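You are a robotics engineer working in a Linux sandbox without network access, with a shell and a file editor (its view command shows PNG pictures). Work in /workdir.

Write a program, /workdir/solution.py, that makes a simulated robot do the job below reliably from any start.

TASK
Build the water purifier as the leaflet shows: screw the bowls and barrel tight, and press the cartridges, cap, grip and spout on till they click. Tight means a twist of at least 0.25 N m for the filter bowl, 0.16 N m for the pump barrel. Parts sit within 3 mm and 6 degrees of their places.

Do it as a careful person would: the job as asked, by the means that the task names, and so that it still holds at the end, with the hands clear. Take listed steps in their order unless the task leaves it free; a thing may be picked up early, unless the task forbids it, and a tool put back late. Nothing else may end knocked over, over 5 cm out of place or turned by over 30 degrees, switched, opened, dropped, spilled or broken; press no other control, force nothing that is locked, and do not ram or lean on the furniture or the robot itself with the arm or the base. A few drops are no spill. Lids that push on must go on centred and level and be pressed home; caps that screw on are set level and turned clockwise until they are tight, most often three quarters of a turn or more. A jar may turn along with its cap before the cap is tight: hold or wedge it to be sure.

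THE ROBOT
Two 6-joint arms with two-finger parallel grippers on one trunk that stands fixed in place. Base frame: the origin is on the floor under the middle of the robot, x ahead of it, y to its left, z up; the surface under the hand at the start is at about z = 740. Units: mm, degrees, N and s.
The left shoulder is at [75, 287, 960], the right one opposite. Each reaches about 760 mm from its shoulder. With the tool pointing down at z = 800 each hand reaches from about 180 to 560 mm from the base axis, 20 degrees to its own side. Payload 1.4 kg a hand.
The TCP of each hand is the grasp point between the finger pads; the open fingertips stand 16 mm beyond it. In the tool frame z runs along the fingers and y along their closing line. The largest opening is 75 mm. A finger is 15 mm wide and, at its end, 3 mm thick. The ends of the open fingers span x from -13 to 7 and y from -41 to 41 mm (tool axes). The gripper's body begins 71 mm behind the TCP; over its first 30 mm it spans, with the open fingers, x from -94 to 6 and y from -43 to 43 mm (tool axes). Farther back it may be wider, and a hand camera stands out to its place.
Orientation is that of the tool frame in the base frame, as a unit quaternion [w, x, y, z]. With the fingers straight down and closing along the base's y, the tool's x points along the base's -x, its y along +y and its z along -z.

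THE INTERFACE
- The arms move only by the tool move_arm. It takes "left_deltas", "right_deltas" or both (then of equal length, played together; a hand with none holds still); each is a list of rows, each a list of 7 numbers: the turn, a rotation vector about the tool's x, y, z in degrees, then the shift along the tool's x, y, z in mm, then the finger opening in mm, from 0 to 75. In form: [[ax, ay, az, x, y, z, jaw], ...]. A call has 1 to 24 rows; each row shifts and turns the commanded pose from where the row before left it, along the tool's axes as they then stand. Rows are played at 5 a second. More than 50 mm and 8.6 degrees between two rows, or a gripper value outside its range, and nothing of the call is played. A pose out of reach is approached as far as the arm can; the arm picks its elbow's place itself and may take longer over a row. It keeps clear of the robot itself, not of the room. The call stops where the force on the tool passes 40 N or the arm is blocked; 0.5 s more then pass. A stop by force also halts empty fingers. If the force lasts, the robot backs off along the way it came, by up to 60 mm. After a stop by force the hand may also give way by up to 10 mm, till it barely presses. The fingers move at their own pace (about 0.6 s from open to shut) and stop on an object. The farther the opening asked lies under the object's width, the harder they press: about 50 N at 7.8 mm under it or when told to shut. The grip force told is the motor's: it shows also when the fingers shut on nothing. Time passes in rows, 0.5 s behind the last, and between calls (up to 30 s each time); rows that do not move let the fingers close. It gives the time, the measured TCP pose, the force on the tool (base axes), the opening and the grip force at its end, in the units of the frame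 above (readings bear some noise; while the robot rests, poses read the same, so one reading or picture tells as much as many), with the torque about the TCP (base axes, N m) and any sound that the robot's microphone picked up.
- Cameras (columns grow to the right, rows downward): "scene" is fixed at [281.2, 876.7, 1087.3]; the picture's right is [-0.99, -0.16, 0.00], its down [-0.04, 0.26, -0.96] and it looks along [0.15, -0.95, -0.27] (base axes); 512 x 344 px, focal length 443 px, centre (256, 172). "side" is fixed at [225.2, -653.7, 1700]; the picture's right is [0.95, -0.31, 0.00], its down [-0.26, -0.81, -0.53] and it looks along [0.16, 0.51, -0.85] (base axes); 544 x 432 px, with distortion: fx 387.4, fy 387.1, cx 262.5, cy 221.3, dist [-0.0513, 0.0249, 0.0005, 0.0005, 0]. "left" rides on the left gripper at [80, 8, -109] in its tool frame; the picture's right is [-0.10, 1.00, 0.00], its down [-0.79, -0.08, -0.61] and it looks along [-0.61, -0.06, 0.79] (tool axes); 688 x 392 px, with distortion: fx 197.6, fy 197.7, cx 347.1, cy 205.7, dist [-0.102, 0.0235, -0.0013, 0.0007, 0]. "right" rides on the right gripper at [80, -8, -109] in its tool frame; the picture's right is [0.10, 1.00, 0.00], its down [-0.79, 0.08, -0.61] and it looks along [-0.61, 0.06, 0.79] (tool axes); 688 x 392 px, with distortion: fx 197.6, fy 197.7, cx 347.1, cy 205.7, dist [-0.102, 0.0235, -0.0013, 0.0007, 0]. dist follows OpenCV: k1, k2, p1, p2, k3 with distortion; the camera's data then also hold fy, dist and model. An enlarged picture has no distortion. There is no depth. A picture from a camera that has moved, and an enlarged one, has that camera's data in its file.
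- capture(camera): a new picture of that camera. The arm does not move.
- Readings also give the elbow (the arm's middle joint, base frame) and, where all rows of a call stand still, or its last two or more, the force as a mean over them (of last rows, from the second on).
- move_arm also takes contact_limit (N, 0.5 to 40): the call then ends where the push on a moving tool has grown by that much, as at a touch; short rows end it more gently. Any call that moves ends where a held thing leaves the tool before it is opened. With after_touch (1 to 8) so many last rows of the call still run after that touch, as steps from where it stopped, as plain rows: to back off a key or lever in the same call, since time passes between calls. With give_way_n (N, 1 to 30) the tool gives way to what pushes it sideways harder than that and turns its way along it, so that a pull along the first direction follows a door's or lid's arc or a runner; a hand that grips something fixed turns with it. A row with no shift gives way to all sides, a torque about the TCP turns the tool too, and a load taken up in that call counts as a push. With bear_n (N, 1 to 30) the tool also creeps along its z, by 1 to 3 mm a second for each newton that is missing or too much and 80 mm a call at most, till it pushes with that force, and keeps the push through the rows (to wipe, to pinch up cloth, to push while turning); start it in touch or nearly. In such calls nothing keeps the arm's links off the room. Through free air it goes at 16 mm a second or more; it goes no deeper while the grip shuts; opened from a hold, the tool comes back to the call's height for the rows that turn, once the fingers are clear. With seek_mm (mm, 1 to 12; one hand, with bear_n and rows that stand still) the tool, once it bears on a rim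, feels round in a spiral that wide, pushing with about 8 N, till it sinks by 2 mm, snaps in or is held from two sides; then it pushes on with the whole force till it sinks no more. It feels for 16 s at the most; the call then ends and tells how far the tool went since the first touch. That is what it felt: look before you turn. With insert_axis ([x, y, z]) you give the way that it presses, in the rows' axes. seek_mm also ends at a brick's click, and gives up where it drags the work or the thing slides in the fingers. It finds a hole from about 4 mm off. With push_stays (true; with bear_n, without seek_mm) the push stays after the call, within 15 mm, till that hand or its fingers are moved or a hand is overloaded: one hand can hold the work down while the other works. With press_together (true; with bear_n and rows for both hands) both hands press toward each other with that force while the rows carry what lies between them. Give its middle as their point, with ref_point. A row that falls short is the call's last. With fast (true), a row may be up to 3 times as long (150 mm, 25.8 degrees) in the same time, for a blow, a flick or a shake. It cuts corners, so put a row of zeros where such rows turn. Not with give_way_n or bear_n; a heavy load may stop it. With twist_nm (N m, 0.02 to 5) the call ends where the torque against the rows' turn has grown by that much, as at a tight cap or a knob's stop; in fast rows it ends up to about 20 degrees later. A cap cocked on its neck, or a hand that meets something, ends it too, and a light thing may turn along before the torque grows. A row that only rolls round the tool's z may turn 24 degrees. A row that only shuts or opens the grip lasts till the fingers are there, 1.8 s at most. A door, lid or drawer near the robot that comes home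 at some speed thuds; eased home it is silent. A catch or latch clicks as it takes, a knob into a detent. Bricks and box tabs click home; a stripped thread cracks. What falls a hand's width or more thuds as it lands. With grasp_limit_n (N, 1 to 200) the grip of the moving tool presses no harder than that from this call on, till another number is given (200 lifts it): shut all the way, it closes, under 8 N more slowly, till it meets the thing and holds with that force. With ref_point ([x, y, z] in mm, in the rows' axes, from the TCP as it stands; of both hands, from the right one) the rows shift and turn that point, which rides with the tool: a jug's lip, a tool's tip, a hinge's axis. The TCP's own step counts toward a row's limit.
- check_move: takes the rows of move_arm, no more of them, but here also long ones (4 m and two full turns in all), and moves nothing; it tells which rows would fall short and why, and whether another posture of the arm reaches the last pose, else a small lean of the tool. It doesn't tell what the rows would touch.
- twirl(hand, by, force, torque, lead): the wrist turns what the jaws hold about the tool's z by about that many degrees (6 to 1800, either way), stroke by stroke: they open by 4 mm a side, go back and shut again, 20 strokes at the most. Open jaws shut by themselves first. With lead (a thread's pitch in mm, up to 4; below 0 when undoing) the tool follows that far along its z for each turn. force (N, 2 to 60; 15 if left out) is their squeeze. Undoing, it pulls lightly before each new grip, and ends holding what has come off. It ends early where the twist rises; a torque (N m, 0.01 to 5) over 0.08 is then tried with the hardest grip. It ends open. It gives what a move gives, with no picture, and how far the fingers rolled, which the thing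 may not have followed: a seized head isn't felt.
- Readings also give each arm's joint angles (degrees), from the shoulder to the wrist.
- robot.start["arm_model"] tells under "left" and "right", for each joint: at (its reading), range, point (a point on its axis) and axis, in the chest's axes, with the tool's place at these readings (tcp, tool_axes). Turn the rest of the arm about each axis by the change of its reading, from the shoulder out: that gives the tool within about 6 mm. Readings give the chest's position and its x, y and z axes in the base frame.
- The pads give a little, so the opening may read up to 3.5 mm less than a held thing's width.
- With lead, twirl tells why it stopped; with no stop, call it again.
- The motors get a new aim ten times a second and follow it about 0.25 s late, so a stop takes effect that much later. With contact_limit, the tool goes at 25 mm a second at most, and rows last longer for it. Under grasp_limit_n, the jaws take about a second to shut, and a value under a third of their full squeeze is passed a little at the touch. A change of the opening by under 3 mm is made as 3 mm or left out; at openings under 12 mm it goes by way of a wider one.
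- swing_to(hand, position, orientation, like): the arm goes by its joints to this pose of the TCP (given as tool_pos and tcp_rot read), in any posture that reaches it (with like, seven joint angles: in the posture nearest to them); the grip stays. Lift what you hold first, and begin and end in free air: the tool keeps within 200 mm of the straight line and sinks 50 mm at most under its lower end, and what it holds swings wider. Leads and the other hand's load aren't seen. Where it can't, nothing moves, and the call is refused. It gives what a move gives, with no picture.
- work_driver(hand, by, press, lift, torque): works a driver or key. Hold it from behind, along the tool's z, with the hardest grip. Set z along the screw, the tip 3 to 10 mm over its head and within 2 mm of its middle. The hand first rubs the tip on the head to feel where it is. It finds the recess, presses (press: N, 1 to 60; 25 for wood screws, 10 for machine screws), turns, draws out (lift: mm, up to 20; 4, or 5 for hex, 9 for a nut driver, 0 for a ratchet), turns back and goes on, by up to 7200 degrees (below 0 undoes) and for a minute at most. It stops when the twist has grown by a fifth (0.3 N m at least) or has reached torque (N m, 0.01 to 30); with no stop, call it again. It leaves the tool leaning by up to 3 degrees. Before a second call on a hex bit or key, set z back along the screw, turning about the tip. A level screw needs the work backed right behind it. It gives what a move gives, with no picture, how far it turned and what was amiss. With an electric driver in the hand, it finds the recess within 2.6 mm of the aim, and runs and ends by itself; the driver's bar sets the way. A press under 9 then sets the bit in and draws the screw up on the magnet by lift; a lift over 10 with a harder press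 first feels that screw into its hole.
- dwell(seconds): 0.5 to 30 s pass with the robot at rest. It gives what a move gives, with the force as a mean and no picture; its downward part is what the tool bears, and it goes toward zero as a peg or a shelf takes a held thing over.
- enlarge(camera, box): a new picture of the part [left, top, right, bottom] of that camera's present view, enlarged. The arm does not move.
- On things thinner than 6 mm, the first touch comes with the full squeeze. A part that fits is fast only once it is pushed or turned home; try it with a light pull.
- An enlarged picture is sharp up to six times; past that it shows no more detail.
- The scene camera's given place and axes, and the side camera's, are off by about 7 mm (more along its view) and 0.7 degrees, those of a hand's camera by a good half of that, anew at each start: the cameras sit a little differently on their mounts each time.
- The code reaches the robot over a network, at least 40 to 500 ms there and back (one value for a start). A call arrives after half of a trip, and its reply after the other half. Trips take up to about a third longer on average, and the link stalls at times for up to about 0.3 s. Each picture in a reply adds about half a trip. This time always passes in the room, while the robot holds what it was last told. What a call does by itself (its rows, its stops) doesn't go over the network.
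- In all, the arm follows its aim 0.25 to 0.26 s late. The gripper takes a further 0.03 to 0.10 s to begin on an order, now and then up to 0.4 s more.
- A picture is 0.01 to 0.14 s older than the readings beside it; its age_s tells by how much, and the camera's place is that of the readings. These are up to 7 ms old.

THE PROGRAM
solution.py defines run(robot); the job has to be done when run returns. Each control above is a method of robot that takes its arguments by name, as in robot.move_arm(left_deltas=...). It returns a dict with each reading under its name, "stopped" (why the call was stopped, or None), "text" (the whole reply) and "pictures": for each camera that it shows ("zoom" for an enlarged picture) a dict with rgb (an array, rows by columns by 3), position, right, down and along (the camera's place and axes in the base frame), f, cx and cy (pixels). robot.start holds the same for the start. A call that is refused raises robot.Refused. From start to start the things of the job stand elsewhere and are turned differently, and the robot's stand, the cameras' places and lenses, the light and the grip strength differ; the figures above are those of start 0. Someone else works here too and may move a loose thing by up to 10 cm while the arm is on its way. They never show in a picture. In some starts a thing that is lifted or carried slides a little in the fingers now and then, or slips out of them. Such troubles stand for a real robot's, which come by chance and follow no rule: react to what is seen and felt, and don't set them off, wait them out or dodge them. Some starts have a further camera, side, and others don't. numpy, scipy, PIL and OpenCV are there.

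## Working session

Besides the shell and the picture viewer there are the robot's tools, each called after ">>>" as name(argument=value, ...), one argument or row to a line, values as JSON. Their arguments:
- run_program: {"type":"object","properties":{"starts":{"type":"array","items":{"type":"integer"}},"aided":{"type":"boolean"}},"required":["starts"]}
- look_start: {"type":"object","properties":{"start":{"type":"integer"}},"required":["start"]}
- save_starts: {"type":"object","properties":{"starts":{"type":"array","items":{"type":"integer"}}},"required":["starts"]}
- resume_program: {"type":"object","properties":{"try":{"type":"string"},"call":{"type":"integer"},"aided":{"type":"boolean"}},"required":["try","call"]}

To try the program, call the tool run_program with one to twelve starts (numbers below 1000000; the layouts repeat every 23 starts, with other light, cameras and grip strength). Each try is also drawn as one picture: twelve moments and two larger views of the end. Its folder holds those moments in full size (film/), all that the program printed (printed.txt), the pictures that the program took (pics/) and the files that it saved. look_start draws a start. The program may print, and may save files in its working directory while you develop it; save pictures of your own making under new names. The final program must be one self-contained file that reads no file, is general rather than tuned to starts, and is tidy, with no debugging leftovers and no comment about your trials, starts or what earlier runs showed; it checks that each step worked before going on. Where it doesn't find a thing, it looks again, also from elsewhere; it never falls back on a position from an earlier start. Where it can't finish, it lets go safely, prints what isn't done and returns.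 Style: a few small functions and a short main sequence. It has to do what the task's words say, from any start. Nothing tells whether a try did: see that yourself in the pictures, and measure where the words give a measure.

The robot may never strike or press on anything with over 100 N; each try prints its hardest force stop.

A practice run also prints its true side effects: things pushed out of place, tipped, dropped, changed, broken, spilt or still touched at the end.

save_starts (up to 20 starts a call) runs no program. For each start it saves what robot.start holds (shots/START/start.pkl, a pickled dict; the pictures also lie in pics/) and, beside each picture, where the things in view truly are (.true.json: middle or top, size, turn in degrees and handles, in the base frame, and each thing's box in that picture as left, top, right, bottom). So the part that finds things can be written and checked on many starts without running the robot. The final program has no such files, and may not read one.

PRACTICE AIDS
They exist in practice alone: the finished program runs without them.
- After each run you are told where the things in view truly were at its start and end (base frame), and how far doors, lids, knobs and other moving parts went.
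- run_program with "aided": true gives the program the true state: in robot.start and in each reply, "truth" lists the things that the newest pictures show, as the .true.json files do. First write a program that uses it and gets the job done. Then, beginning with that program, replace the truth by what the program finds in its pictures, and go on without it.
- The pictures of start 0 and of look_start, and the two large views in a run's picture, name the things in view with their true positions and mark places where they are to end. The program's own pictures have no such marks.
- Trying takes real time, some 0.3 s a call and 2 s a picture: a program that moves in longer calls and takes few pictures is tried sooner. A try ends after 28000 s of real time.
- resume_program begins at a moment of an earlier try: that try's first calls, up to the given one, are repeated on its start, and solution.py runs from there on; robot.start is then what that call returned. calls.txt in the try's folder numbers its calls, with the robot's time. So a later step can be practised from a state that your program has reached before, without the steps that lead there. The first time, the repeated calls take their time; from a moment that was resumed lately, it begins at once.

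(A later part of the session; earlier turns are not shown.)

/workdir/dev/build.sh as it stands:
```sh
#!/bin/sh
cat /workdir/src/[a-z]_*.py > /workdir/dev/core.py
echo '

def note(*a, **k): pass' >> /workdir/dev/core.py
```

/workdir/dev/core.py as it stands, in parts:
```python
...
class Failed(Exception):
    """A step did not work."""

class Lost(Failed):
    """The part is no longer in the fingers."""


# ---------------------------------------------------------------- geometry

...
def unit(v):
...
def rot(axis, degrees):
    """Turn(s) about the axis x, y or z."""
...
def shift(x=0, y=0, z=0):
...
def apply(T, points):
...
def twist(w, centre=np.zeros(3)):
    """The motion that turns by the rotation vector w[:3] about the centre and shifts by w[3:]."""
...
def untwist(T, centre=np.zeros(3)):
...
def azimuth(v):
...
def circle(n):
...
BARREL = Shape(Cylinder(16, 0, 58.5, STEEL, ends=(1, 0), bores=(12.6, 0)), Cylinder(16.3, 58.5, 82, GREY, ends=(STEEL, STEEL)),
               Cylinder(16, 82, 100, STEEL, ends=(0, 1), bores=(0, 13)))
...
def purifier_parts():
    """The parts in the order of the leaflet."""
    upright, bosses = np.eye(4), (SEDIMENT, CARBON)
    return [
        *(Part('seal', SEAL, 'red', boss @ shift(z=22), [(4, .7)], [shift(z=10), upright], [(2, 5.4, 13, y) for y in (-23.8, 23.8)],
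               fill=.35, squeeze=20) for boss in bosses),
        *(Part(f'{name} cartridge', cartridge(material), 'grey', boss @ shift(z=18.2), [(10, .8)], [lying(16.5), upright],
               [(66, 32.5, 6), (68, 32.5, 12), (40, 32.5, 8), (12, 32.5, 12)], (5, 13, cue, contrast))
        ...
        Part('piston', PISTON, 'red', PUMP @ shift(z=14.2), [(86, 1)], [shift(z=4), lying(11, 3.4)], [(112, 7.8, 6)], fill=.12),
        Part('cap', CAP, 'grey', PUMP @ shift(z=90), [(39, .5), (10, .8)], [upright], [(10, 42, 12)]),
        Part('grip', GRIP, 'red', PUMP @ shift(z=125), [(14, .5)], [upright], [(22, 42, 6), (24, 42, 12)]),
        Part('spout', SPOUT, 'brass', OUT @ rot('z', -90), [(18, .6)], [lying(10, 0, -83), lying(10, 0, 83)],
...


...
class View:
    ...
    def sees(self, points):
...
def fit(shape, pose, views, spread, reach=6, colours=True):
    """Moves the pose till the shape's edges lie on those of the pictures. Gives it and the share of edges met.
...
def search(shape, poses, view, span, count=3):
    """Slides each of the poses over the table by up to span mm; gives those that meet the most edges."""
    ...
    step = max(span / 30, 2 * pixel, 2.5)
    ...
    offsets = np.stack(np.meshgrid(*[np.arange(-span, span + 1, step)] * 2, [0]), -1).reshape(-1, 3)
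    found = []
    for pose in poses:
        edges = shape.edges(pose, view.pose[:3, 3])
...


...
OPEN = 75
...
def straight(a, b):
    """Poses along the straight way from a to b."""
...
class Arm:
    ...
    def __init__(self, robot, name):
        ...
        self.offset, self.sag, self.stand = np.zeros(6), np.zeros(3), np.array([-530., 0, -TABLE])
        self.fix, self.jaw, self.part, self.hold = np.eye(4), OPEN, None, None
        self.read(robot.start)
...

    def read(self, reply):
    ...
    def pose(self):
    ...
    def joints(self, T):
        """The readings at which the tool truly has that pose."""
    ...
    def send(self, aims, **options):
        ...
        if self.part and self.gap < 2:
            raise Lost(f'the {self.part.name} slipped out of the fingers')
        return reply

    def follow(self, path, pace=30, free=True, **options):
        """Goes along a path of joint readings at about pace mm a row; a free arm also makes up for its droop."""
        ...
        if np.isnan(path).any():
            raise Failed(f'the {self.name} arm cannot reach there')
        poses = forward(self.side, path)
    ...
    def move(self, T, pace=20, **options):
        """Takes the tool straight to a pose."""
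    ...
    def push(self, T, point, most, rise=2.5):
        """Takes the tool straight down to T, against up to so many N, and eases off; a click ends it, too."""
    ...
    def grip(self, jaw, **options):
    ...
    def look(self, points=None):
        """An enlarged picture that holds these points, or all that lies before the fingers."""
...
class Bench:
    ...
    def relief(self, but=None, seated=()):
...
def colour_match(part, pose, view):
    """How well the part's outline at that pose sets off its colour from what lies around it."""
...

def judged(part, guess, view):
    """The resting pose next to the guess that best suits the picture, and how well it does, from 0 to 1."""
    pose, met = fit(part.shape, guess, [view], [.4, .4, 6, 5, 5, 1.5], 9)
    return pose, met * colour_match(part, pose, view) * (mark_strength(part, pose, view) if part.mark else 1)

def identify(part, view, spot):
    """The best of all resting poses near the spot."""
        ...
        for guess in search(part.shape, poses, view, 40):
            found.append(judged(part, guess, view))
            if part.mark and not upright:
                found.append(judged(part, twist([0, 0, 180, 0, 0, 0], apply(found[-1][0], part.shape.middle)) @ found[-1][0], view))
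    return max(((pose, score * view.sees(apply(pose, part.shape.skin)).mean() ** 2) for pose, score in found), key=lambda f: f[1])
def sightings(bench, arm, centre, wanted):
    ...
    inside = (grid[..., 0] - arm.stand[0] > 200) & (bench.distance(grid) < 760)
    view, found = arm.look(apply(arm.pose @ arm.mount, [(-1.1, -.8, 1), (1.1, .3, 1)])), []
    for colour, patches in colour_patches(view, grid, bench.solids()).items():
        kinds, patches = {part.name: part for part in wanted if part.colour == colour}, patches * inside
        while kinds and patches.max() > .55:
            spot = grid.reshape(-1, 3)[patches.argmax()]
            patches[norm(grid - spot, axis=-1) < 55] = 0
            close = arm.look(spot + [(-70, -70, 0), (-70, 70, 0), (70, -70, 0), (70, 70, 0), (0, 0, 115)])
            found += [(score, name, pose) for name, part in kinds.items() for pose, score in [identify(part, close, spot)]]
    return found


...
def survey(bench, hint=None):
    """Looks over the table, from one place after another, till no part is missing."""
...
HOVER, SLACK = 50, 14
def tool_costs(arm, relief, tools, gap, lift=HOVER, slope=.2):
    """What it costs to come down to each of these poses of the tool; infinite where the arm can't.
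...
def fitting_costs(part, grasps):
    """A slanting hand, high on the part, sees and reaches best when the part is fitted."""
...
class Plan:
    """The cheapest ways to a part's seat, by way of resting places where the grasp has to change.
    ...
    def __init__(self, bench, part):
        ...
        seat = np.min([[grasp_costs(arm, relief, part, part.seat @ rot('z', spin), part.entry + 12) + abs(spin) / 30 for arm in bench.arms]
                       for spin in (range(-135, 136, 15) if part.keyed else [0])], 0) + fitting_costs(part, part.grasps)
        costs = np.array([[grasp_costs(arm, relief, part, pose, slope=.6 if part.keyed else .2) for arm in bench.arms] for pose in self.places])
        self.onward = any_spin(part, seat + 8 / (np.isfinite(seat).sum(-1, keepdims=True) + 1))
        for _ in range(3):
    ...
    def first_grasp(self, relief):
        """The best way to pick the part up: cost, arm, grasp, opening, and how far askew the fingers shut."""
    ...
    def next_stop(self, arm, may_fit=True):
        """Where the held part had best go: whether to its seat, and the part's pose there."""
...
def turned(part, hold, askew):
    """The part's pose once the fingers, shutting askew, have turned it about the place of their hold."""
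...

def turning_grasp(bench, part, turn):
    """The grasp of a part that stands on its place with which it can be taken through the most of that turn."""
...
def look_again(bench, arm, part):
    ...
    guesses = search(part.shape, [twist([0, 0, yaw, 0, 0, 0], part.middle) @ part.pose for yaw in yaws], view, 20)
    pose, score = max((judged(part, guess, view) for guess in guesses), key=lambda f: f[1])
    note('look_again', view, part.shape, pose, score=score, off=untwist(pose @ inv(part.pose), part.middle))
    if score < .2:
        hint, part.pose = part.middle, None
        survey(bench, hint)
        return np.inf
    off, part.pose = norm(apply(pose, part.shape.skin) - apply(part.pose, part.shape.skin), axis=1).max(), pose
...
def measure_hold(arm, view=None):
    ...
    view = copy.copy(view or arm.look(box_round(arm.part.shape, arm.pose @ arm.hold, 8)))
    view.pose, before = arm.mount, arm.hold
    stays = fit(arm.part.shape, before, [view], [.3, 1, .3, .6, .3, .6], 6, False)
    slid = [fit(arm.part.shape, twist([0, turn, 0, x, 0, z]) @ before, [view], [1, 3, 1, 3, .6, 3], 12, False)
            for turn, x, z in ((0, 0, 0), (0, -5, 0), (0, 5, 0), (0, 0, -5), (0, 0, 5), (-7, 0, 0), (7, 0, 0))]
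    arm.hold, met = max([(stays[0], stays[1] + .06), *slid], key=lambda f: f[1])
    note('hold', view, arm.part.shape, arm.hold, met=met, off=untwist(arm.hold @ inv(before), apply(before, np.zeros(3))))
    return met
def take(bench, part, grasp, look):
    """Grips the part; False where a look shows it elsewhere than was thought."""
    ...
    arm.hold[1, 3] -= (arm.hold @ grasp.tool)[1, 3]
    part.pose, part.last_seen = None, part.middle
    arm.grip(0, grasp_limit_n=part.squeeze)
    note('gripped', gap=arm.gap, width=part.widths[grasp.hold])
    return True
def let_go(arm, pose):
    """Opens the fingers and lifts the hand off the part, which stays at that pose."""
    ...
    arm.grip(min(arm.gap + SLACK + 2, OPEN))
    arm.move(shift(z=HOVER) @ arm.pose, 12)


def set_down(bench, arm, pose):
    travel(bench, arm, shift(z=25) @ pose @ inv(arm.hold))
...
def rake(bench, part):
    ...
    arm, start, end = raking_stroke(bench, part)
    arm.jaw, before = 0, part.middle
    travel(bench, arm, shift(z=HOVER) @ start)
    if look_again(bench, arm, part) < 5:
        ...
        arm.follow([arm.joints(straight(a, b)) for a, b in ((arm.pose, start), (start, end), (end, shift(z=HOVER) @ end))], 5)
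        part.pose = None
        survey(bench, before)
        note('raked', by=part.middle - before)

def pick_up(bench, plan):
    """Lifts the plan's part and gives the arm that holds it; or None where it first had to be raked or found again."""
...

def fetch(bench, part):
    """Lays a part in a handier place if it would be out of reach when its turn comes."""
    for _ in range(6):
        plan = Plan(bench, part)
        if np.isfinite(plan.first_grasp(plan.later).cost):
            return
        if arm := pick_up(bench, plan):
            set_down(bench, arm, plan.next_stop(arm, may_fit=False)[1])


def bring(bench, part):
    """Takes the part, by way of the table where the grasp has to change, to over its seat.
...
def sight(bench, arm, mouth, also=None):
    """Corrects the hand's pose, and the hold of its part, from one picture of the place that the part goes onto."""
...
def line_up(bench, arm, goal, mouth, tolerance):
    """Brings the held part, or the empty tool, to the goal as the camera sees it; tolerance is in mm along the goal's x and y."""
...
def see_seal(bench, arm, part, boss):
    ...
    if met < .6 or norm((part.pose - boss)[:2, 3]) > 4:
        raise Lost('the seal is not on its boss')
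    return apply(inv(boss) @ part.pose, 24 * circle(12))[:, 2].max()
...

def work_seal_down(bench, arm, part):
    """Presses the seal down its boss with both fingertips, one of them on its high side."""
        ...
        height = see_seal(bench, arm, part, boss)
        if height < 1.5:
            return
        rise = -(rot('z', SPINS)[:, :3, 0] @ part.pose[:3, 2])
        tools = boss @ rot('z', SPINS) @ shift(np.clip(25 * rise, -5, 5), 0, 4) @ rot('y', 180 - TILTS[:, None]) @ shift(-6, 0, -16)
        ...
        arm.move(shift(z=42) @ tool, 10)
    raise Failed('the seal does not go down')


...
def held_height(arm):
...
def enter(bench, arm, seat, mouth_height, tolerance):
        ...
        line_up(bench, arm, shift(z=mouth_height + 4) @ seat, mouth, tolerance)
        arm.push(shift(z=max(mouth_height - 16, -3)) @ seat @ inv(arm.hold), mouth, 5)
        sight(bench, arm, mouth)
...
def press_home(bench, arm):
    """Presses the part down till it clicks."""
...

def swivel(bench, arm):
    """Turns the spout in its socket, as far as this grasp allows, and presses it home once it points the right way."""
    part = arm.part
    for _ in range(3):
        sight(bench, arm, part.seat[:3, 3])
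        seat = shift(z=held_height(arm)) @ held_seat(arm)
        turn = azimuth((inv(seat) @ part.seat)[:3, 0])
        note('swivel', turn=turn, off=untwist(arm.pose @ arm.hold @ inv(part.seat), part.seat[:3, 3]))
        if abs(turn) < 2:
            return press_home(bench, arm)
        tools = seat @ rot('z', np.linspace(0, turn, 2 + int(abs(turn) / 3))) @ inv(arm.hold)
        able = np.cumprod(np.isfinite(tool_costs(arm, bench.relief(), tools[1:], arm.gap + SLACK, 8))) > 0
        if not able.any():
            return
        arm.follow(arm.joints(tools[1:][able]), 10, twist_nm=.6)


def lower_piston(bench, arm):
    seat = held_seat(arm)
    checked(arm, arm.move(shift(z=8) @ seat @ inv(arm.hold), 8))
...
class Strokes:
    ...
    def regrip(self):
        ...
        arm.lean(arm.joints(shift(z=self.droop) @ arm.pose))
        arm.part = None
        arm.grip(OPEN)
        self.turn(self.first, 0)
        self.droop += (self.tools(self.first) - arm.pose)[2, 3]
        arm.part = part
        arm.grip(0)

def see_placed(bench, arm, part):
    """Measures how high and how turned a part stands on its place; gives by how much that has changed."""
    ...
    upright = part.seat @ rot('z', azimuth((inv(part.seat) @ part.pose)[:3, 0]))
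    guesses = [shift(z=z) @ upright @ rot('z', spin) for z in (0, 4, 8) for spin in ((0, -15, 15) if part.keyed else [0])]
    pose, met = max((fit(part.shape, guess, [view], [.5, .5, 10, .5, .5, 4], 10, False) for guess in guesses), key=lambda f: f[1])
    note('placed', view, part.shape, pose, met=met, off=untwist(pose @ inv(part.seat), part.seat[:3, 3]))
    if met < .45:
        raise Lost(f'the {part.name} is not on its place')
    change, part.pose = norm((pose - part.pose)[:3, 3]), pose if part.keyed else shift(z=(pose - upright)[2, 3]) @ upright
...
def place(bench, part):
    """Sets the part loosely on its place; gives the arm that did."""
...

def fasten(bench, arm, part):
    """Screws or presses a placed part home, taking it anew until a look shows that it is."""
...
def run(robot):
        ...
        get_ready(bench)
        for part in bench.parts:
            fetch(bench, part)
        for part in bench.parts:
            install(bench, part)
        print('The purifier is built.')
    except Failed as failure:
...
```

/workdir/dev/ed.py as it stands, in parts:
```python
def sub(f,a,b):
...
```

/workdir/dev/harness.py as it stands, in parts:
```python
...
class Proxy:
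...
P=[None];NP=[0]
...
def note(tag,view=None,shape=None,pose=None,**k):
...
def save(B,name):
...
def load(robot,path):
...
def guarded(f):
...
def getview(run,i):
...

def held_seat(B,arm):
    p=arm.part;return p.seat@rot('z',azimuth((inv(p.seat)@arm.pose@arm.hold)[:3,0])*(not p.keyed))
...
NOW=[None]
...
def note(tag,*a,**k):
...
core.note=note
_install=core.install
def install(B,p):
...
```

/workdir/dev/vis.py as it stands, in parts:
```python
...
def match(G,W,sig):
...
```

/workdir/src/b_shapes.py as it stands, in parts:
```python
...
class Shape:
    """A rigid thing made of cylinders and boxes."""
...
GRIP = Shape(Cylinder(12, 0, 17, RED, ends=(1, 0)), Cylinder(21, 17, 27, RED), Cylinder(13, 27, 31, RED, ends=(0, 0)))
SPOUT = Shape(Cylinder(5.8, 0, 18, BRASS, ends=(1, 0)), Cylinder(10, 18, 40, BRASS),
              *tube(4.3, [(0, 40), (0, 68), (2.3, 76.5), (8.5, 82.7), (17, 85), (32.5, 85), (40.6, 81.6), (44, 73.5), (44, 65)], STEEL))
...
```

View /workdir/tmp/m1.png

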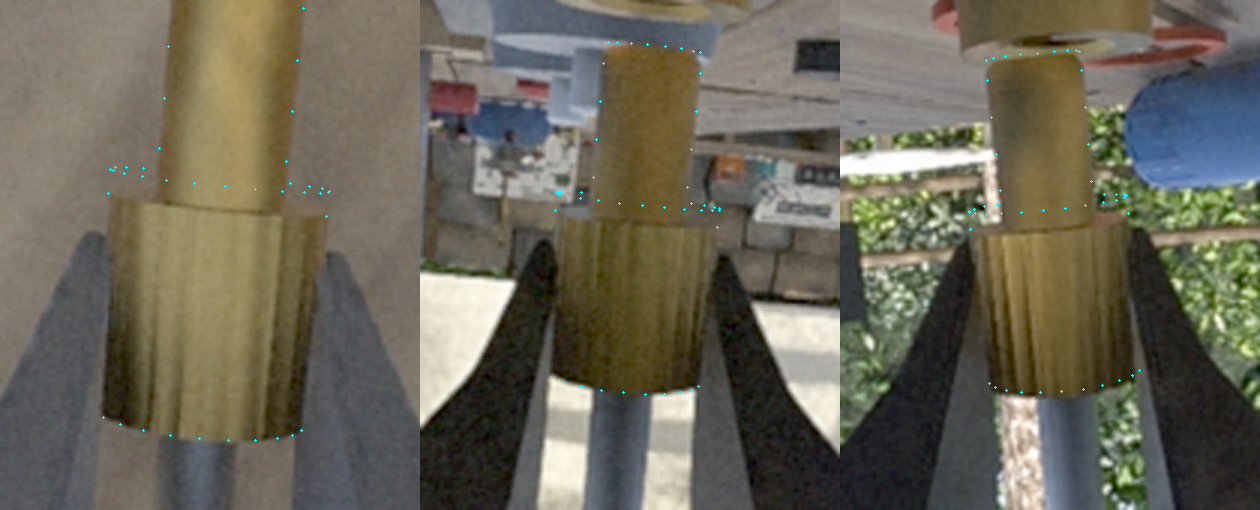

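```bash
cd /workdir/dev; sed -i 's/Cylinder(5.8, 0, 18, BRASS, ends=(1, 0)), Cylinder(10, 18, 40, BRASS)/Cylinder(5.8, 0, 20, BRASS, ends=(1, 0)), Cylinder(10, 20, 40, BRASS)/' ../src/b_shapes.py; sh build.sh; cat > t1.py <<'EOF'
from harness import *
for BR in Shape(*SPOUT.pieces[:2]),SPOUT:
 for run,ids in (('041_start7',[3,4,12,20,24]),('041_start3',[3,4,10,20])):
    v,first=getview(run,3)
    if run=='041_start3': first=twist([0.2,5.1,-.4,.7,0,.1],first[:3,3])@first
    print(run)
    for i in ids:
        v,p=getview(run,i);out=[]
        st=fit(BR,first,[v],[.3,1,.3,.6,.3,.6],6,False)
        sl=[fit(BR,twist([0,t,0,x,0,z])@first,[v],[1,3,1,3,.6,3],12,False) for t,x,z in ((0,0,0),(0,-5,0),(0,5,0),(0,0,-5),(0,0,5),(-7,0,0),(7,0,0))]
        sl.sort(key=lambda f:-f[1])
        print(i,*['%.2f%s'%(m,untwist(q@inv(first),first[:3,3])[[1,3,5]].round(1)) for q,m in [st]+sl[:3]])
EOF
python3 t1.py
```

```text
041_start7
3 0.72[ 0.3  0.1 -0.1] 0.76[-4.7 -0.8  0.8] 0.71[ 1.3  0.3 -0.5] 0.69[ 1.2  0.1 -0.1]
4 0.70[ 0.1 -0.1  0.2] 0.73[ 1.  -0.5  1. ] 0.72[ 0.7 -0.4  0.8] 0.71[ 0.6 -0.2  0.3]
12 0.70[ 0.2 -0.1  0.1] 0.75[ 5.   0.9 -1.4] 0.73[-5.6 -1.7  2.2] 0.71[ 1.2 -0.7  1.2]
20 0.75[ 0.2 -0.1  0.1] 0.81[ 0.8 -0.4  0.7] 0.79[ 0.8 -0.5  0.9] 0.74[ 0.8 -0.2  0.4]
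24 0.70[0.1 0.1 0. ] 0.79[ 5.5  1.8 -2.5] 0.70[ 0.9  0.2 -0.1] 0.67[ 1.5  1.2 -1.4]
041_start3
3 0.78[ 0.5 -0.1 -0.6] 0.80[ 1.3  0.7 -1.9] 0.80[ 1.4  0.6 -1.9] 0.79[ 1.3  0.4 -1.5]
4 0.82[ 0.4 -0.2 -0.5] 0.82[ 1.3  0.1 -1. ] 0.80[ 1.4  0.3 -1.3] 0.80[ 1.2  0.2 -1.1]
10 0.79[ 0.4 -0.3 -0.5] 0.85[ 1.9  0.5 -1.7] 0.83[ 1.7  0.2 -1.2] 0.83[ 3.6  0.8 -2.1]
20 0.82[ 0.4 -0.2 -0.4] 0.83[ 1.9  0.6 -1.8] 0.83[ 1.8  0.3 -1.4] 0.82[ 1.6  0.1 -1.1]
041_start7
3 0.61[ 0.1  0.  -0.1] 0.66[-4.3 -0.7  0.7] 0.64[-0.8 -0.1  0. ] 0.64[-0.8 -0.  -0.1]
4 0.65[-0.3 -0.2  0.3] 0.66[-1.  -0.3  0.2] 0.66[ 4.7  0.6 -0.9] 0.65[-0.3 -0.5  0.9]
12 0.64[-0.3 -0.2  0.3] 0.68[-1.2 -1.2  1.7] 0.68[ 4.6  0.8 -1.1] 0.66[-0.8 -0.8  1.3]
20 0.67[-0.2 -0.2  0.2] 0.70[ 0.1 -0.5  0.8] 0.68[ 0.1 -0.4  0.6] 0.67[ 1.  -0.4  0.7]
24 0.64[-0.2  0.   0.1] 0.66[ 5.2  1.7 -2.3] 0.61[ 0.2 -0.   0.2] 0.60[-0.6  0.1  0.1]
041_start3
3 0.56[ 0.8  0.1 -1. ] 0.58[-5.5 -1.   0.2] 0.55[ 2.   0.7 -2. ] 0.54[ 0.   0.2 -1.3]
4 0.68[ 0.6 -0.  -0.8] 0.71[-4.7 -1.6  1.3] 0.67[ 7.3  3.7 -6.1] 0.66[-2.1 -0.5 -0.4]
10 0.67[ 0.5 -0.2 -0.6] 0.78[ 3.6  0.8 -2.1] 0.76[ 3.   0.5 -1.6] 0.70[-1.1  0.  -1.4]
20 0.74[ 0.9  0.  -0.8] 0.75[ 1.9  0.4 -1.5] 0.74[ 1.9  0.2 -1.2] 0.73[-5.6 -1.2  0.4]
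```

```bash
cd /workdir/dev; cat > t1.py <<'EOF'
from harness import *
import glob,re
B=load(None,'014_start0/ready');by={p.name:p for p in B.parts}
res={}
for f in sorted(glob.glob('/workdir/runs/0[2-4]*/log.txt')):
    run=f.split('/')[-2];name=None
    for l in open(f):
        m=re.search(r'grasp part=(.*?) cost',l)
        if m: name=m.group(1)
        m=re.search(r'look_again #(\d+) score=(\S+)',l)
        if m and name and len(res.get(name,[]))<8:
            try: v,p=getview(run,int(m.group(1)))
            except Exception: continue
            part=by[name];t=fit(part.shape,p,[v],[.4,.4,6,5,5,1.5],9)[1];fl=[]
            for s in (-1,1):
                q=shift(*(v.pose[:3,0]*[1,1,0]*s*(np.ptp(part.shape.skin[:,0])+22)))@p
                g=search(part.shape,[q],v,10)[0];r,mm=fit(part.shape,g,[v],[.4,.4,6,5,5,1.5],9)
                if v.sees(apply(r,part.shape.skin)).mean()>.6: fl.append(mm)
            res.setdefault(name,[]).append('%s:%.2f/%.2f'%(m.group(2),t,max(fl,default=0)))
for k,v in res.items(): print(k,*v)
EOF
python3 t1.py
```

```text
seal 0.94:0.94/0.00 0.91:0.91/0.06 0.18:0.24/0.08 0.95:0.95/0.09 0.95:0.95/0.02
sediment cartridge 0.74:0.80/0.09 0.79:0.84/0.16 0.77:0.78/0.10 0.42:0.69/0.12 0.47:0.72/0.14 0.38:0.59/0.11
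carbon cartridge 0.66:0.79/0.07 0.47:0.81/0.15 0.77:0.79/0.12 0.75:0.79/0.07 0.73:0.86/0.19 0.78:0.84/0.14
bowl 0.91:0.90/0.10 0.89:0.92/0.10 0.66:0.74/0.07 0.63:0.65/0.12 0.00:0.02/0.05 0.87:0.90/0.12 0.88:0.90/0.10 0.00:0.02/0.08
barrel 0.58:0.78/0.09 0.53:0.79/0.10 0.53:0.70/0.04 0.47:0.70/0.00 0.66:0.83/0.08 0.60:0.82/0.08 0.36:0.83/0.09 0.40:0.80/0.00
piston 0.71:0.71/0.17 0.71:0.81/0.11 0.72:0.83/0.12 0.74:0.85/0.16 0.75:0.72/0.15 0.71:0.77/0.16
cap 0:0.00/0.00 0.82:0.88/0.00 0.64:0.86/0.11 0.00:0.03/0.14 0.51:0.83/0.03 0.38:0.82/0.05
spout 0.57:0.66/0.04 0.61:0.68/0.06 0.51:0.61/0.06 0.53:0.70/0.04 0.49:0.60/0.06 0.50:0.61/0.03 0.53:0.62/0.09 0.57:0.70/0.10
grip 0.70:0.71/0.01 0.58:0.59/0.06 0.62:0.64/0.06 0.51:0.53/0.11
```

```bash
cd /workdir/dev; python3 - <<'EOF'
from ed import sub
sub('c_parts.py',"PUMP @ shift(z=90), [(39, .5), (10, .8)]","PUMP @ shift(z=91.5), [(37.5, .5), (8.5, .8)]")
sub('c_parts.py',"PUMP @ shift(z=125), [(14, .5)]","PUMP @ shift(z=127), [(12, .5)]")
# hold
sub('i_hands.py','''    view.pose, before = arm.mount, arm.hold
''','''    view.pose, before = arm.mount, arm.anchor
''')
sub('i_hands.py','''    arm.hold, met = max([(stays[0], stays[1] + .06), *slid], key=lambda f: f[1])
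''','''    best = max(slid, key=lambda f: f[1] - abs(untwist(f[0] @ inv(before))) @ [.02, .02, .02, .01, .01, .01])
    if best[1] - abs(untwist(best[0] @ inv(before))) @ [.02, .02, .02, .01, .01, .01] > stays[1] + .04:
        arm.anchor, stays = best[0], best
    arm.hold, met = stays
''')
sub('i_hands.py',"    part.pose, part.last_seen = None, part.middle\n","    arm.anchor, part.pose = arm.hold, None\n")
sub('d_arm.py',"self.part, self.hold = np.eye(4), OPEN, None, None","self.part, self.hold, self.anchor = np.eye(4), OPEN, None, None, None")
sub('i_hands.py','''    arm.move(shift(z=HOVER) @ arm.pose, 12)


def set_down''','''    back = arm.pose @ shift(z=-20)
    ways = [arm.joints(np.r_[straight(arm.pose, via), straight(via, shift(z=HOVER - 10) @ via)]) for via in (back, arm.pose)]
    arm.follow(ways[int(np.isnan(ways[0]).any())], 12)


def set_down''')
sub('i_hands.py','''        hint, part.pose = part.middle, None
        survey(bench, hint)
''','''        part.pose, part.last_seen = None, part.middle
        survey(bench, part.last_seen)
''')
sub('i_hands.py',"max((judged(part, guess, view) for","max((judged(part, guess, view, True) for")
sub('i_hands.py','''    arm.jaw, before = 0, part.middle
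''','''    arm.jaw = 0
''')
sub('i_hands.py','''        part.pose = None
        survey(bench, before)
        note('raked', by=part.middle - before)''','''        part.pose, part.last_seen = None, part.middle
        survey(bench, part.last_seen)
        note('raked', by=part.middle - part.last_seen)''')
sub('g_find.py','''def judged(part, guess, view):
    """The resting pose next to the guess that best suits the picture, and how well it does, from 0 to 1."""
''','''def judged(part, guess, view, expected):
    """The resting pose next to the guess that best suits the picture, and how well it does, from 0 to 1.

    Colour counts less for a part that is expected there, for standing steel mirrors the table.
    """
''')
sub('g_find.py',"met * colour_match(part, pose, view) * (","met * max(colour_match(part, pose, view), .6 * expected) * (")
sub('g_find.py',"    found = []\n    for rest in part.rests:","    found, expected = [], part.last_seen is not None and norm(spot - part.last_seen) < 160\n    for rest in part.rests:")
sub('g_find.py',"found.append(judged(part, guess, view))","found.append(judged(part, guess, view, expected))")
sub('g_find.py',"@ found[-1][0], view))","@ found[-1][0], view, expected))")
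sub('g_find.py','''    view, found = arm.look(apply(arm.pose @ arm.mount, [(-1.1, -.8, 1), (1.1, .3, 1)])), []
''','''    view, found = arm.look(apply(arm.pose @ arm.mount, [(-1.1, -.8, 1), (1.1, .3, 1)])), []
    spots = [(guess[:3, 3], [part]) for part in wanted if part.name == 'barrel' and part.last_seen is not None
             for guess in search(BARREL, shift(*(centre + 70 * circle(4)).T), view, 70, 2)]
''')
sub('g_find.py','''        kinds, patches = {part.name: part for part in wanted if part.colour == colour}, patches * inside
        while kinds and patches.max() > .55:
            spot = grid.reshape(-1, 3)[patches.argmax()]
            patches[norm(grid - spot, axis=-1) < 55] = 0
            close = arm.look(spot + [(-70, -70, 0), (-70, 70, 0), (70, -70, 0), (70, 70, 0), (0, 0, 115)])
            found += [(score, name, pose) for name, part in kinds.items() for pose, score in [identify(part, close, spot)]]
''','''        kinds, patches = {part.name: part for part in wanted if part.colour == colour}, patches * inside
        while kinds and patches.max() > .55:
            spots.append((grid.reshape(-1, 3)[patches.argmax()], kinds.values()))
            patches[norm(grid - spots[-1][0], axis=-1) < 55] = 0
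    for spot, kinds in spots:
        close = arm.look(spot + [(-70, -70, 0), (-70, 70, 0), (70, -70, 0), (70, 70, 0), (0, 0, 115)])
        found += [(score, part.name, pose) for part in kinds for pose, score in [identify(part, close, spot)]]
''')
# plan
sub('h_plan.py','''def turning_grasp(''','''def across_hook(grasps):
    """Whether the pads lie on both sides of the spout's hook, so that they fix its turn."""
    return (abs(grasps[..., 1, 1]) > .99) & (grasps[..., 2, 3] > 65)


def turning_grasp(''')
sub('h_plan.py','''fitting_costs(part, part.grasps)
    arm, hold''','''fitting_costs(part, part.grasps)
    costs += np.where(part.keyed & ~across_hook(part.grasps), np.inf, 0)
    arm, hold''')
# fit
sub('j_fit.py','''    for _ in range(6):
        line_up(bench, arm, shift(z=mouth_height + 4) @ seat, mouth, tolerance)
''','''    for beyond in (0, 0, .8, -.8, 1.6, -1.6, 2.4, -2.4):
        aside = beyond * unit((mouth - (arm.pose @ arm.mount)[:3, 3]) * [1, 1, 0])
        line_up(bench, arm, shift(*aside + (mouth_height + 4) * Z) @ seat, mouth, tolerance)
''')
sub('j_fit.py','''        arm.push(shift(z=max(mouth_height - 16, -3)) @ seat''','''        arm.push(shift(*aside + max(mouth_height - 16, -3) * Z) @ seat''')
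s=open('/workdir/src/j_fit.py').read()
a,b=s.index('def swivel'),s.index('def lower_piston')
s=s[:a]+'''def swivel(bench, arm):
    """Turns the spout in its socket, as far as this grasp allows, and presses it home once it points the right way."""
    part = arm.part
    for _ in range(4 * (across_hook(inv(arm.hold)) and not part.fast)):
        sight(bench, arm, part.seat[:3, 3])
        arm.hold = arm.hold @ rot('z', azimuth(arm.hold[1, :3] * np.sign(arm.hold[1, 1])) - 90)
        seat = shift(z=held_height(arm)) @ held_seat(arm)
        turn = azimuth((inv(seat) @ part.seat)[:3, 0])
        note('swivel', turn=turn, off=untwist(arm.pose @ arm.hold @ inv(part.seat), part.seat[:3, 3]))
        if abs(turn) < 1.5:
            return press_home(bench, arm)
        tools = seat @ rot('z', np.linspace(0, turn, 2 + int(abs(turn) / 3))[1:]) @ inv(arm.hold)
        able = np.cumprod(np.isfinite(tool_costs(arm, bench.relief(), tools, arm.gap + SLACK, 8))) > 0
        if not able.any():
            return
        arm.follow(arm.joints(tools[able]), 10, twist_nm=.6)


'''+s[b:]
a,b=s.index('    guesses = [shift(z=z) @ upright'),s.index("    note('placed'")
s=s[:a]+'''    fits = [(*fit(part.shape, shift(z=z) @ upright @ rot('z', spin), [view], [.5, .5, 5, .5, .5, 4], 10, False), abs(spin) / 200)
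            for z in (0, 4, 8) for spin in (range(-60, 61, 15) if part.keyed else [0])]
    pose, met, _ = max(fits, key=lambda f: f[1] - f[2])
'''+s[b:]
s=s.replace("    if met < .45:\n        raise Lost","    if met < .35:\n        part.pose, part.placed, part.last_seen = None, False, part.middle\n        raise Failed")
s=s.replace("        raise Lost('the seal is not on its boss')","        part.pose, part.placed, part.last_seen = None, False, part.middle\n        raise Failed('the seal is not on its boss')")
a,b=s.index('def work_seal_down'),s.index('def held_seat')
s=s[:a]+s[a:b].replace("        if height < 1.5:\n            return\n","        if height < 1.5:\n            return True\n").replace("    raise Failed('the seal does not go down')\n","")+s[b:]
open('/workdir/src/j_fit.py','w').write(s)
sub('d_arm.py','raise Lost(','raise Failed(')
sub('a_head.py','''class Lost(Failed):
    """The part is no longer in the fingers."""


''','')
s=open('/workdir/src/k_main.py').read()
a,b=s.index('def fasten'),s.index('def run')
s=s[:a]+'''def turn_left(part):
    """How far a placed part has still to be turned."""
    return azimuth((inv(part.pose) @ part.seat)[:3, 0]) if part.keyed else -80 if part.torque else 0


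def take_placed(bench, part):
    """Grips anew a part that stands loosely on its place; gives the arm that did."""
    if part.name == 'seal':
        return min(bench.arms, key=lambda arm: norm(arm.pose - part.seat))
    grasp = turning_grasp(bench, part, turn_left(part))
    if not take(bench, part, grasp, see_placed):
        raise Failed(f'the {part.name} has moved')
    return grasp.arm


def fasten(bench, arm, part):
    """Screws or presses a placed part home and lets it go; tells whether a look shows it there."""
    if part.name == 'seal':
        return work_seal_down(bench, arm, part)
    (screw_on if part.torque else swivel if part.keyed else lower_piston if part.name == 'piston' else press_home)(bench, arm)
    let_go(arm, shift(z=0 if part.fast else held_height(arm)) @ held_seat(arm))
    see_placed(bench, arm, part)
    return part.fast and (part.pose - part.seat)[2, 3] < 2.5


def free_hands(bench):
    """After a mishap: leaves what a hand still holds on its place or on the table."""
    for arm in (arm for arm in bench.arms if arm.part):
        part, pose = arm.part, arm.pose @ arm.hold
        if part.placed or arm.gap < 2 and norm((pose - part.seat)[:2, 3]) < 12:
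            part.placed = True
            let_go(arm, held_seat(arm))
        elif arm.gap < 2:
            part.last_seen, arm.part = apply(pose, part.shape.middle), None
        else:
            set_down(bench, arm, Plan(bench, part).next_stop(arm, may_fit=False)[1])


def install(bench, part):
    """Takes one part a step nearer to being fitted; tells whether it is."""
    arm = take_placed(bench, part) if part.placed else place(bench, part)
    part.fitted = fasten(bench, arm, part)
    return part.fitted


def persist(step, bench, part):
    """Repeats a step till it tells that it is done; after a mishap it frees the hands and finds the part anew."""
    for _ in range(8):
        try:
            free_hands(bench)
            if part.pose is None:
                survey(bench, part.last_seen)
            if step(bench, part):
                return
        except Failed as failure:
            print(f'Trying again: {failure}.')
            note('RETRY', why=str(failure))
    raise Failed(f'the {part.name} could not be fitted')


'''+s[b:]
s=s.replace('''        for part in bench.parts:
            fetch(bench, part)
        for part in bench.parts:
            install(bench, part)
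''','''        for step, part in itertools.product((fetch, install), bench.parts):
            persist(step, bench, part)
''')
open('/workdir/src/k_main.py','w').write(s)
s=open('/workdir/src/i_hands.py').read()
a,b=s.index('def fetch'),s.index('def bring')
s=s[:a]+'''def fetch(bench, part):
    """Tells whether the part can be reached when its turn comes; if not, moves it to a handier place."""
    plan = Plan(bench, part)
    handy = np.isfinite(plan.first_grasp(plan.later).cost)
    if not handy and (arm := pick_up(bench, plan)):
        set_down(bench, arm, plan.next_stop(arm, may_fit=False)[1])
    return handy


'''+s[b:]
open('/workdir/src/i_hands.py','w').write(s)
sub('j_fit.py','''        arm.part = None
        arm.grip(OPEN)
''','''        part.pose, arm.part = shift(z=self.height) @ self.seat, None
        arm.grip(OPEN)
''')
sub('j_fit.py','''        arm.part = part
        arm.grip(0)''','''        part.pose, arm.part = None, part
        arm.grip(0)''')
s=open('/workdir/dev/harness.py').read()
s=s[:s.index('_install=core.install')]+'''_persist=core.persist
def persist(step,B,p):
    NOW[0]=p.name
    if step.__name__=='install': note('=== '+p.name)
    _persist(step,B,p)
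    if step.__name__=='install': save(B,'done%d'%B.parts.index(p))
core.persist=persist
_ready=core.get_ready
def get_ready(B): _ready(B);save(B,'ready')
core.get_ready=get_ready
def whole(robot):
    P[0]=Proxy(robot);core.run(P[0]);note('END')
'''
open('/workdir/dev/harness.py','w').write(s)
EOF
sh build.sh; grep -n "Lost" core.py; cat > ../solution.py <<'EOF'
import sys; sys.path.insert(0,'/workdir/dev')
from harness import *
run=guarded(whole)
EOF
cat > sm.py <<'EOF'
"""summary of whole runs: sm.py RUNNUMBER"""
import sys,glob,re
for f in sorted(glob.glob(f'/workdir/runs/{sys.argv[1]}_*/log.txt')):
    out=[];cur=None;C={}
    def flush(t):
        if cur: out.append('%s %ds %s'%(cur[0],t-cur[1],''.join('%s%d'%kv for kv in C.items())))
    for l in open(f):
        m=re.match(r'(\d+) (\d+)s (.*)',l)
        if not m: continue
        n,t,x=int(m[1]),int(m[2]),m[3]
        if cur is None: cur=('prep',0)
        if x.startswith('==='): flush(t);cur=('@%d %s'%(n,x[4:8]),t);C={}
        for k,s in (('g','gripped'),('r','rake '),('l','line up'),('e','entered'),('s','stroke'),('p','seal #'),('v','placed')):
            if x.startswith(s): C[k]=C.get(k,0)+1
        if x.startswith(('RETRY','EXC')) or x.startswith('!') and not re.search('snap|torque grew',x): out.append('[%d %s]'%(n,x[:110].replace('RETRY why=','')))
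    flush(t);print(f.split('/')[-2],'|',' | '.join(out),'END' if x.startswith('END') else '...',t)
EOF
python3 -c "
from harness import *"
```

```text
(no output)
```

>>> run_program(
  starts=[0,2,7,8],
  aided=true,
)

```text
start 0: the program ran to its end; ended at 1647 s after 943 calls; force stops 0; side effects: none; picture: runs/042_start0/film.png
truly, at the start (base frame, mm): bowl seal middle [450.0, -288.0, 752.0], turned -90.0 degrees; bowl seal middle [450.0, -372.0, 752.0], turned -90.0 degrees; pump piston middle [560.0, 210.0, 806.0], turned -90.0 degrees; sediment cartridge middle [383.0, -9.0, 756.0], turned -63.0 degrees; carbon cartridge middle [615.0, 27.0, 756.0], turned -49.0 degrees; filter bowl middle [381.0, -492.0, 767.0], turned 25.0 degrees; filter bowl middle [543.0, -371.0, 767.0], turned 85.0 degrees; pump barrel middle [302.0, 174.0, 756.0], turned -18.0 degrees; barrel cap middle [380.0, 353.0, 747.0], turned 163.0 degrees; pump grip middle [415.0, 178.0, 755.0], turned -10.0 degrees; purifier spout middle [672.0, -201.0, 747.0], turned -150.0 degrees
truly, at the end (base frame, mm): bowl seal middle [510.0, -90.0, 768.0], turned -85.0 degrees; bowl seal middle [510.0, -5.0, 768.0], turned -41.0 degrees; pump piston middle [511.0, 75.0, 842.0], turned -110.0 degrees; sediment cartridge middle [510.0, -5.0, 824.0], turned 170.0 degrees; carbon cartridge middle [512.0, -91.0, 825.0], turned 160.0 degrees; filter bowl middle [510.0, -90.0, 824.0], turned -147.0 degrees; filter bowl middle [510.0, -5.0, 824.0], turned -31.0 degrees; pump barrel middle [510.0, 75.0, 816.0], turned -178.0 degrees; barrel cap middle [510.0, 75.0, 865.0], turned -169.0 degrees; pump grip middle [511.0, 75.0, 909.0], turned 45.0 degrees; purifier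 spout middle [510.0, -175.0, 811.0], turned -90.0 degrees
The purifier is built.

start 2: the program ran to its end; ended at 1911 s after 765 calls; force stops 0; side effects: none; picture: runs/042_start2/film.png
truly, at the start (base frame, mm): bowl seal middle [500.0, -288.0, 752.0], turned -90.0 degrees; bowl seal middle [500.0, -372.0, 752.0], turned -90.0 degrees; pump piston middle [610.0, 210.0, 806.0], turned -90.0 degrees; sediment cartridge middle [611.0, -280.0, 756.0], turned -104.0 degrees; carbon cartridge middle [423.0, -98.0, 756.0], turned -29.0 degrees; filter bowl middle [640.0, -72.0, 767.0], turned -82.0 degrees; filter bowl middle [425.0, -472.0, 767.0], turned -46.0 degrees; pump barrel middle [451.0, 238.0, 756.0], turned 45.0 degrees; barrel cap middle [389.0, 0.0, 747.0], turned -22.0 degrees; pump grip middle [722.0, 67.0, 755.0], turned 97.0 degrees; purifier spout middle [592.0, 306.0, 747.0], turned -20.0 degrees
truly, at the end (base frame, mm): bowl seal middle [500.0, -288.0, 752.0], turned -90.0 degrees; bowl seal middle [560.0, -6.0, 770.0], turned -49.0 degrees; pump piston middle [610.0, 210.0, 806.0], turned -90.0 degrees; sediment cartridge middle [611.0, -280.0, 756.0], turned -104.0 degrees; carbon cartridge middle [423.0, -98.0, 756.0], turned -29.0 degrees; filter bowl middle [640.0, -72.0, 767.0], turned -82.0 degrees; filter bowl middle [425.0, -472.0, 767.0], turned -46.0 degrees; pump barrel middle [451.0, 238.0, 756.0], turned 45.0 degrees; barrel cap middle [389.0, 0.0, 747.0], turned -22.0 degrees; pump grip middle [688.0, 99.0, 755.0], turned 99.0 degrees; purifier spout middle [592.0, 306.0, 747.0], turned -20.0 degrees
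Trying again: the seal is not on its boss.
Trying again: not to be found: seal.
Trying again: not to be found: seal.
Trying again: not to be found: seal.
Trying again: not to be found: seal.
Trying again: not to be found: seal.
Trying again: not to be found: seal.
Trying again: not to be found: seal.
Stopped: the seal could not be fitted. Not fitted: seal, seal, sediment cartridge, carbon cartridge, bowl, bowl, barrel, piston, cap, grip, spout

start 7: the program ran to its end; ended at 2241 s after 1096 calls; force stops 0; side effects: none; picture: runs/042_start7/film.png
truly, at the start (base frame, mm): bowl seal middle [450.0, -288.0, 752.0], turned -90.0 degrees; bowl seal middle [450.0, -372.0, 752.0], turned -90.0 degrees; pump piston middle [560.0, 210.0, 806.0], turned -90.0 degrees; sediment cartridge middle [398.0, -79.0, 756.0], turned -111.0 degrees; carbon cartridge middle [282.0, -100.0, 756.0], turned 150.0 degrees; filter bowl middle [608.0, -10.0, 767.0], turned -49.0 degrees; filter bowl middle [658.0, -157.0, 767.0], turned 80.0 degrees; pump barrel middle [672.0, 307.0, 756.0], turned -90.0 degrees; barrel cap middle [373.0, 239.0, 747.0], turned 6.0 degrees; pump grip middle [497.0, 429.0, 755.0], turned -146.0 degrees; purifier spout middle [379.0, 79.0, 747.0], turned 42.0 degrees
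truly, at the end (base frame, mm): bowl seal middle [510.0, -90.0, 768.0], turned -79.0 degrees; bowl seal middle [509.0, -5.0, 768.0], turned -86.0 degrees; pump piston middle [560.0, 210.0, 806.0], turned -90.0 degrees; sediment cartridge middle [511.0, -6.0, 824.0], turned -1.0 degrees; carbon cartridge middle [510.0, -91.0, 825.0], turned -178.0 degrees; filter bowl middle [510.0, -5.0, 833.0], turned -25.0 degrees; filter bowl middle [658.0, -157.0, 767.0], turned 80.0 degrees; pump barrel middle [672.0, 307.0, 756.0], turned -90.0 degrees; barrel cap middle [373.0, 239.0, 747.0], turned 6.0 degrees; pump grip middle [497.0, 429.0, 755.0], turned -146.0 degrees; purifier spout middle [379.0, 79.0, 747.0], turned 42.0 degrees
Trying again: the carbon cartridge could not be got hold of.
Trying again: the bowl slipped out of the fingers.
Trying again: not to be found: bowl.
Trying again: not to be found: bowl.
Trying again: not to be found: bowl.
Trying again: not to be found: bowl.
Trying again: not to be found: bowl.
Trying again: not to be found: bowl.
Trying again: not to be found: bowl.
Stopped: the bowl could not be fitted. Not fitted: bowl, bowl, barrel, piston, cap, grip, spout

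start 8: the program ran to its end; ended at 1785 s after 1022 calls; force stops 0; side effects: none; picture: runs/042_start8/film.png
truly, at the start (base frame, mm): bowl seal middle [450.0, -288.0, 752.0], turned -90.0 degrees; bowl seal middle [450.0, -372.0, 752.0], turned -90.0 degrees; pump piston middle [560.0, 210.0, 806.0], turned -90.0 degrees; sediment cartridge middle [777.0, -368.0, 756.0], turned -107.0 degrees; carbon cartridge middle [427.0, -133.0, 756.0], turned -5.0 degrees; filter bowl middle [571.0, -229.0, 767.0], turned 164.0 degrees; filter bowl middle [624.0, -47.0, 767.0], turned 95.0 degrees; pump barrel middle [397.0, 29.0, 756.0], turned 64.0 degrees; barrel cap middle [443.0, 198.0, 747.0], turned 37.0 degrees; pump grip middle [650.0, 211.0, 755.0], turned 32.0 degrees; purifier spout middle [490.0, 414.0, 747.0], turned -3.0 degrees
truly, at the end (base frame, mm): bowl seal middle [510.0, -5.0, 768.0], turned -36.0 degrees; bowl seal middle [510.0, -90.0, 768.0], turned -82.0 degrees; pump piston middle [509.0, 75.0, 842.0], turned -104.0 degrees; sediment cartridge middle [510.0, -5.0, 824.0], turned -114.0 degrees; carbon cartridge middle [511.0, -91.0, 825.0], turned -121.0 degrees; filter bowl middle [510.0, -90.0, 824.0], turned -120.0 degrees; filter bowl middle [510.0, -5.0, 824.0], turned 179.0 degrees; pump barrel middle [510.0, 75.0, 816.0], turned 141.0 degrees; barrel cap middle [510.0, 75.0, 865.0], turned 97.0 degrees; pump grip middle [509.0, 75.0, 909.0], turned 17.0 degrees; purifier spout middle [510.0, -175.0, 811.0], turned -88.0 degrees
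The purifier is built.
```

```bash
cd /workdir; python3 dev/sm.py 042 | sed 's/\[[0-9]* not to be found[^]]*\] | //g'
```

```text
042_start0 | prep 153s  | @86 seal 121s g1l12p3 | @156 seal 65s g1l7p2 | @203 sedi 104s g2l3e1v1 | @266 carb 94s g2l3e1v1 | @328 bowl 285s g2l4e2s10v1 | @481 bowl 242s g1l4e2s8v1 | @594 barr 271s g2l2e1s11v1 | @721 pist 43s g1l2e1v1 | @758 cap  74s g1l9e2v1 | @816 grip 58s g1l5e1v1 | @860 spou 137s g3l6e1v4 END 1647
042_start2 | prep 237s r1 | [157 the seal is not on its boss] | @92 seal 1674s g1l9p3 END 1911
042_start7 | prep 169s  | @95 seal 97s g1l8p2 | @139 seal 135s g1l16p4 | @236 sedi 165s g2l4e1v1 | [419 the carbon cartridge could not be got hold of] | @339 carb 290s g2l2e1v1 | [533 ! stopped=stopped in row 8 (right hand): the held thing left the tool; the commanded pose is now the measured ] | [533 the bowl slipped out of the fingers] | @485 bowl 1385s g2l3e1 END 2241
042_start8 | prep 252s r5 | @124 seal 116s g1l9p3 | @187 seal 76s g1l13p2 | @245 sedi 89s g2l5e1v1 | @304 carb 85s g2l3e1v1 | @361 bowl 298s g2l8e3s10v1 | @528 bowl 256s g2l5e2s8v1 | @655 barr 294s g2l3e1s12v1 | @798 pist 39s g1l2e1v1 | @831 cap  83s g1l12e2v1 | @897 grip 54s g1l4e1v1 | @940 spou 143s g3l3e1v4 END 1785
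```

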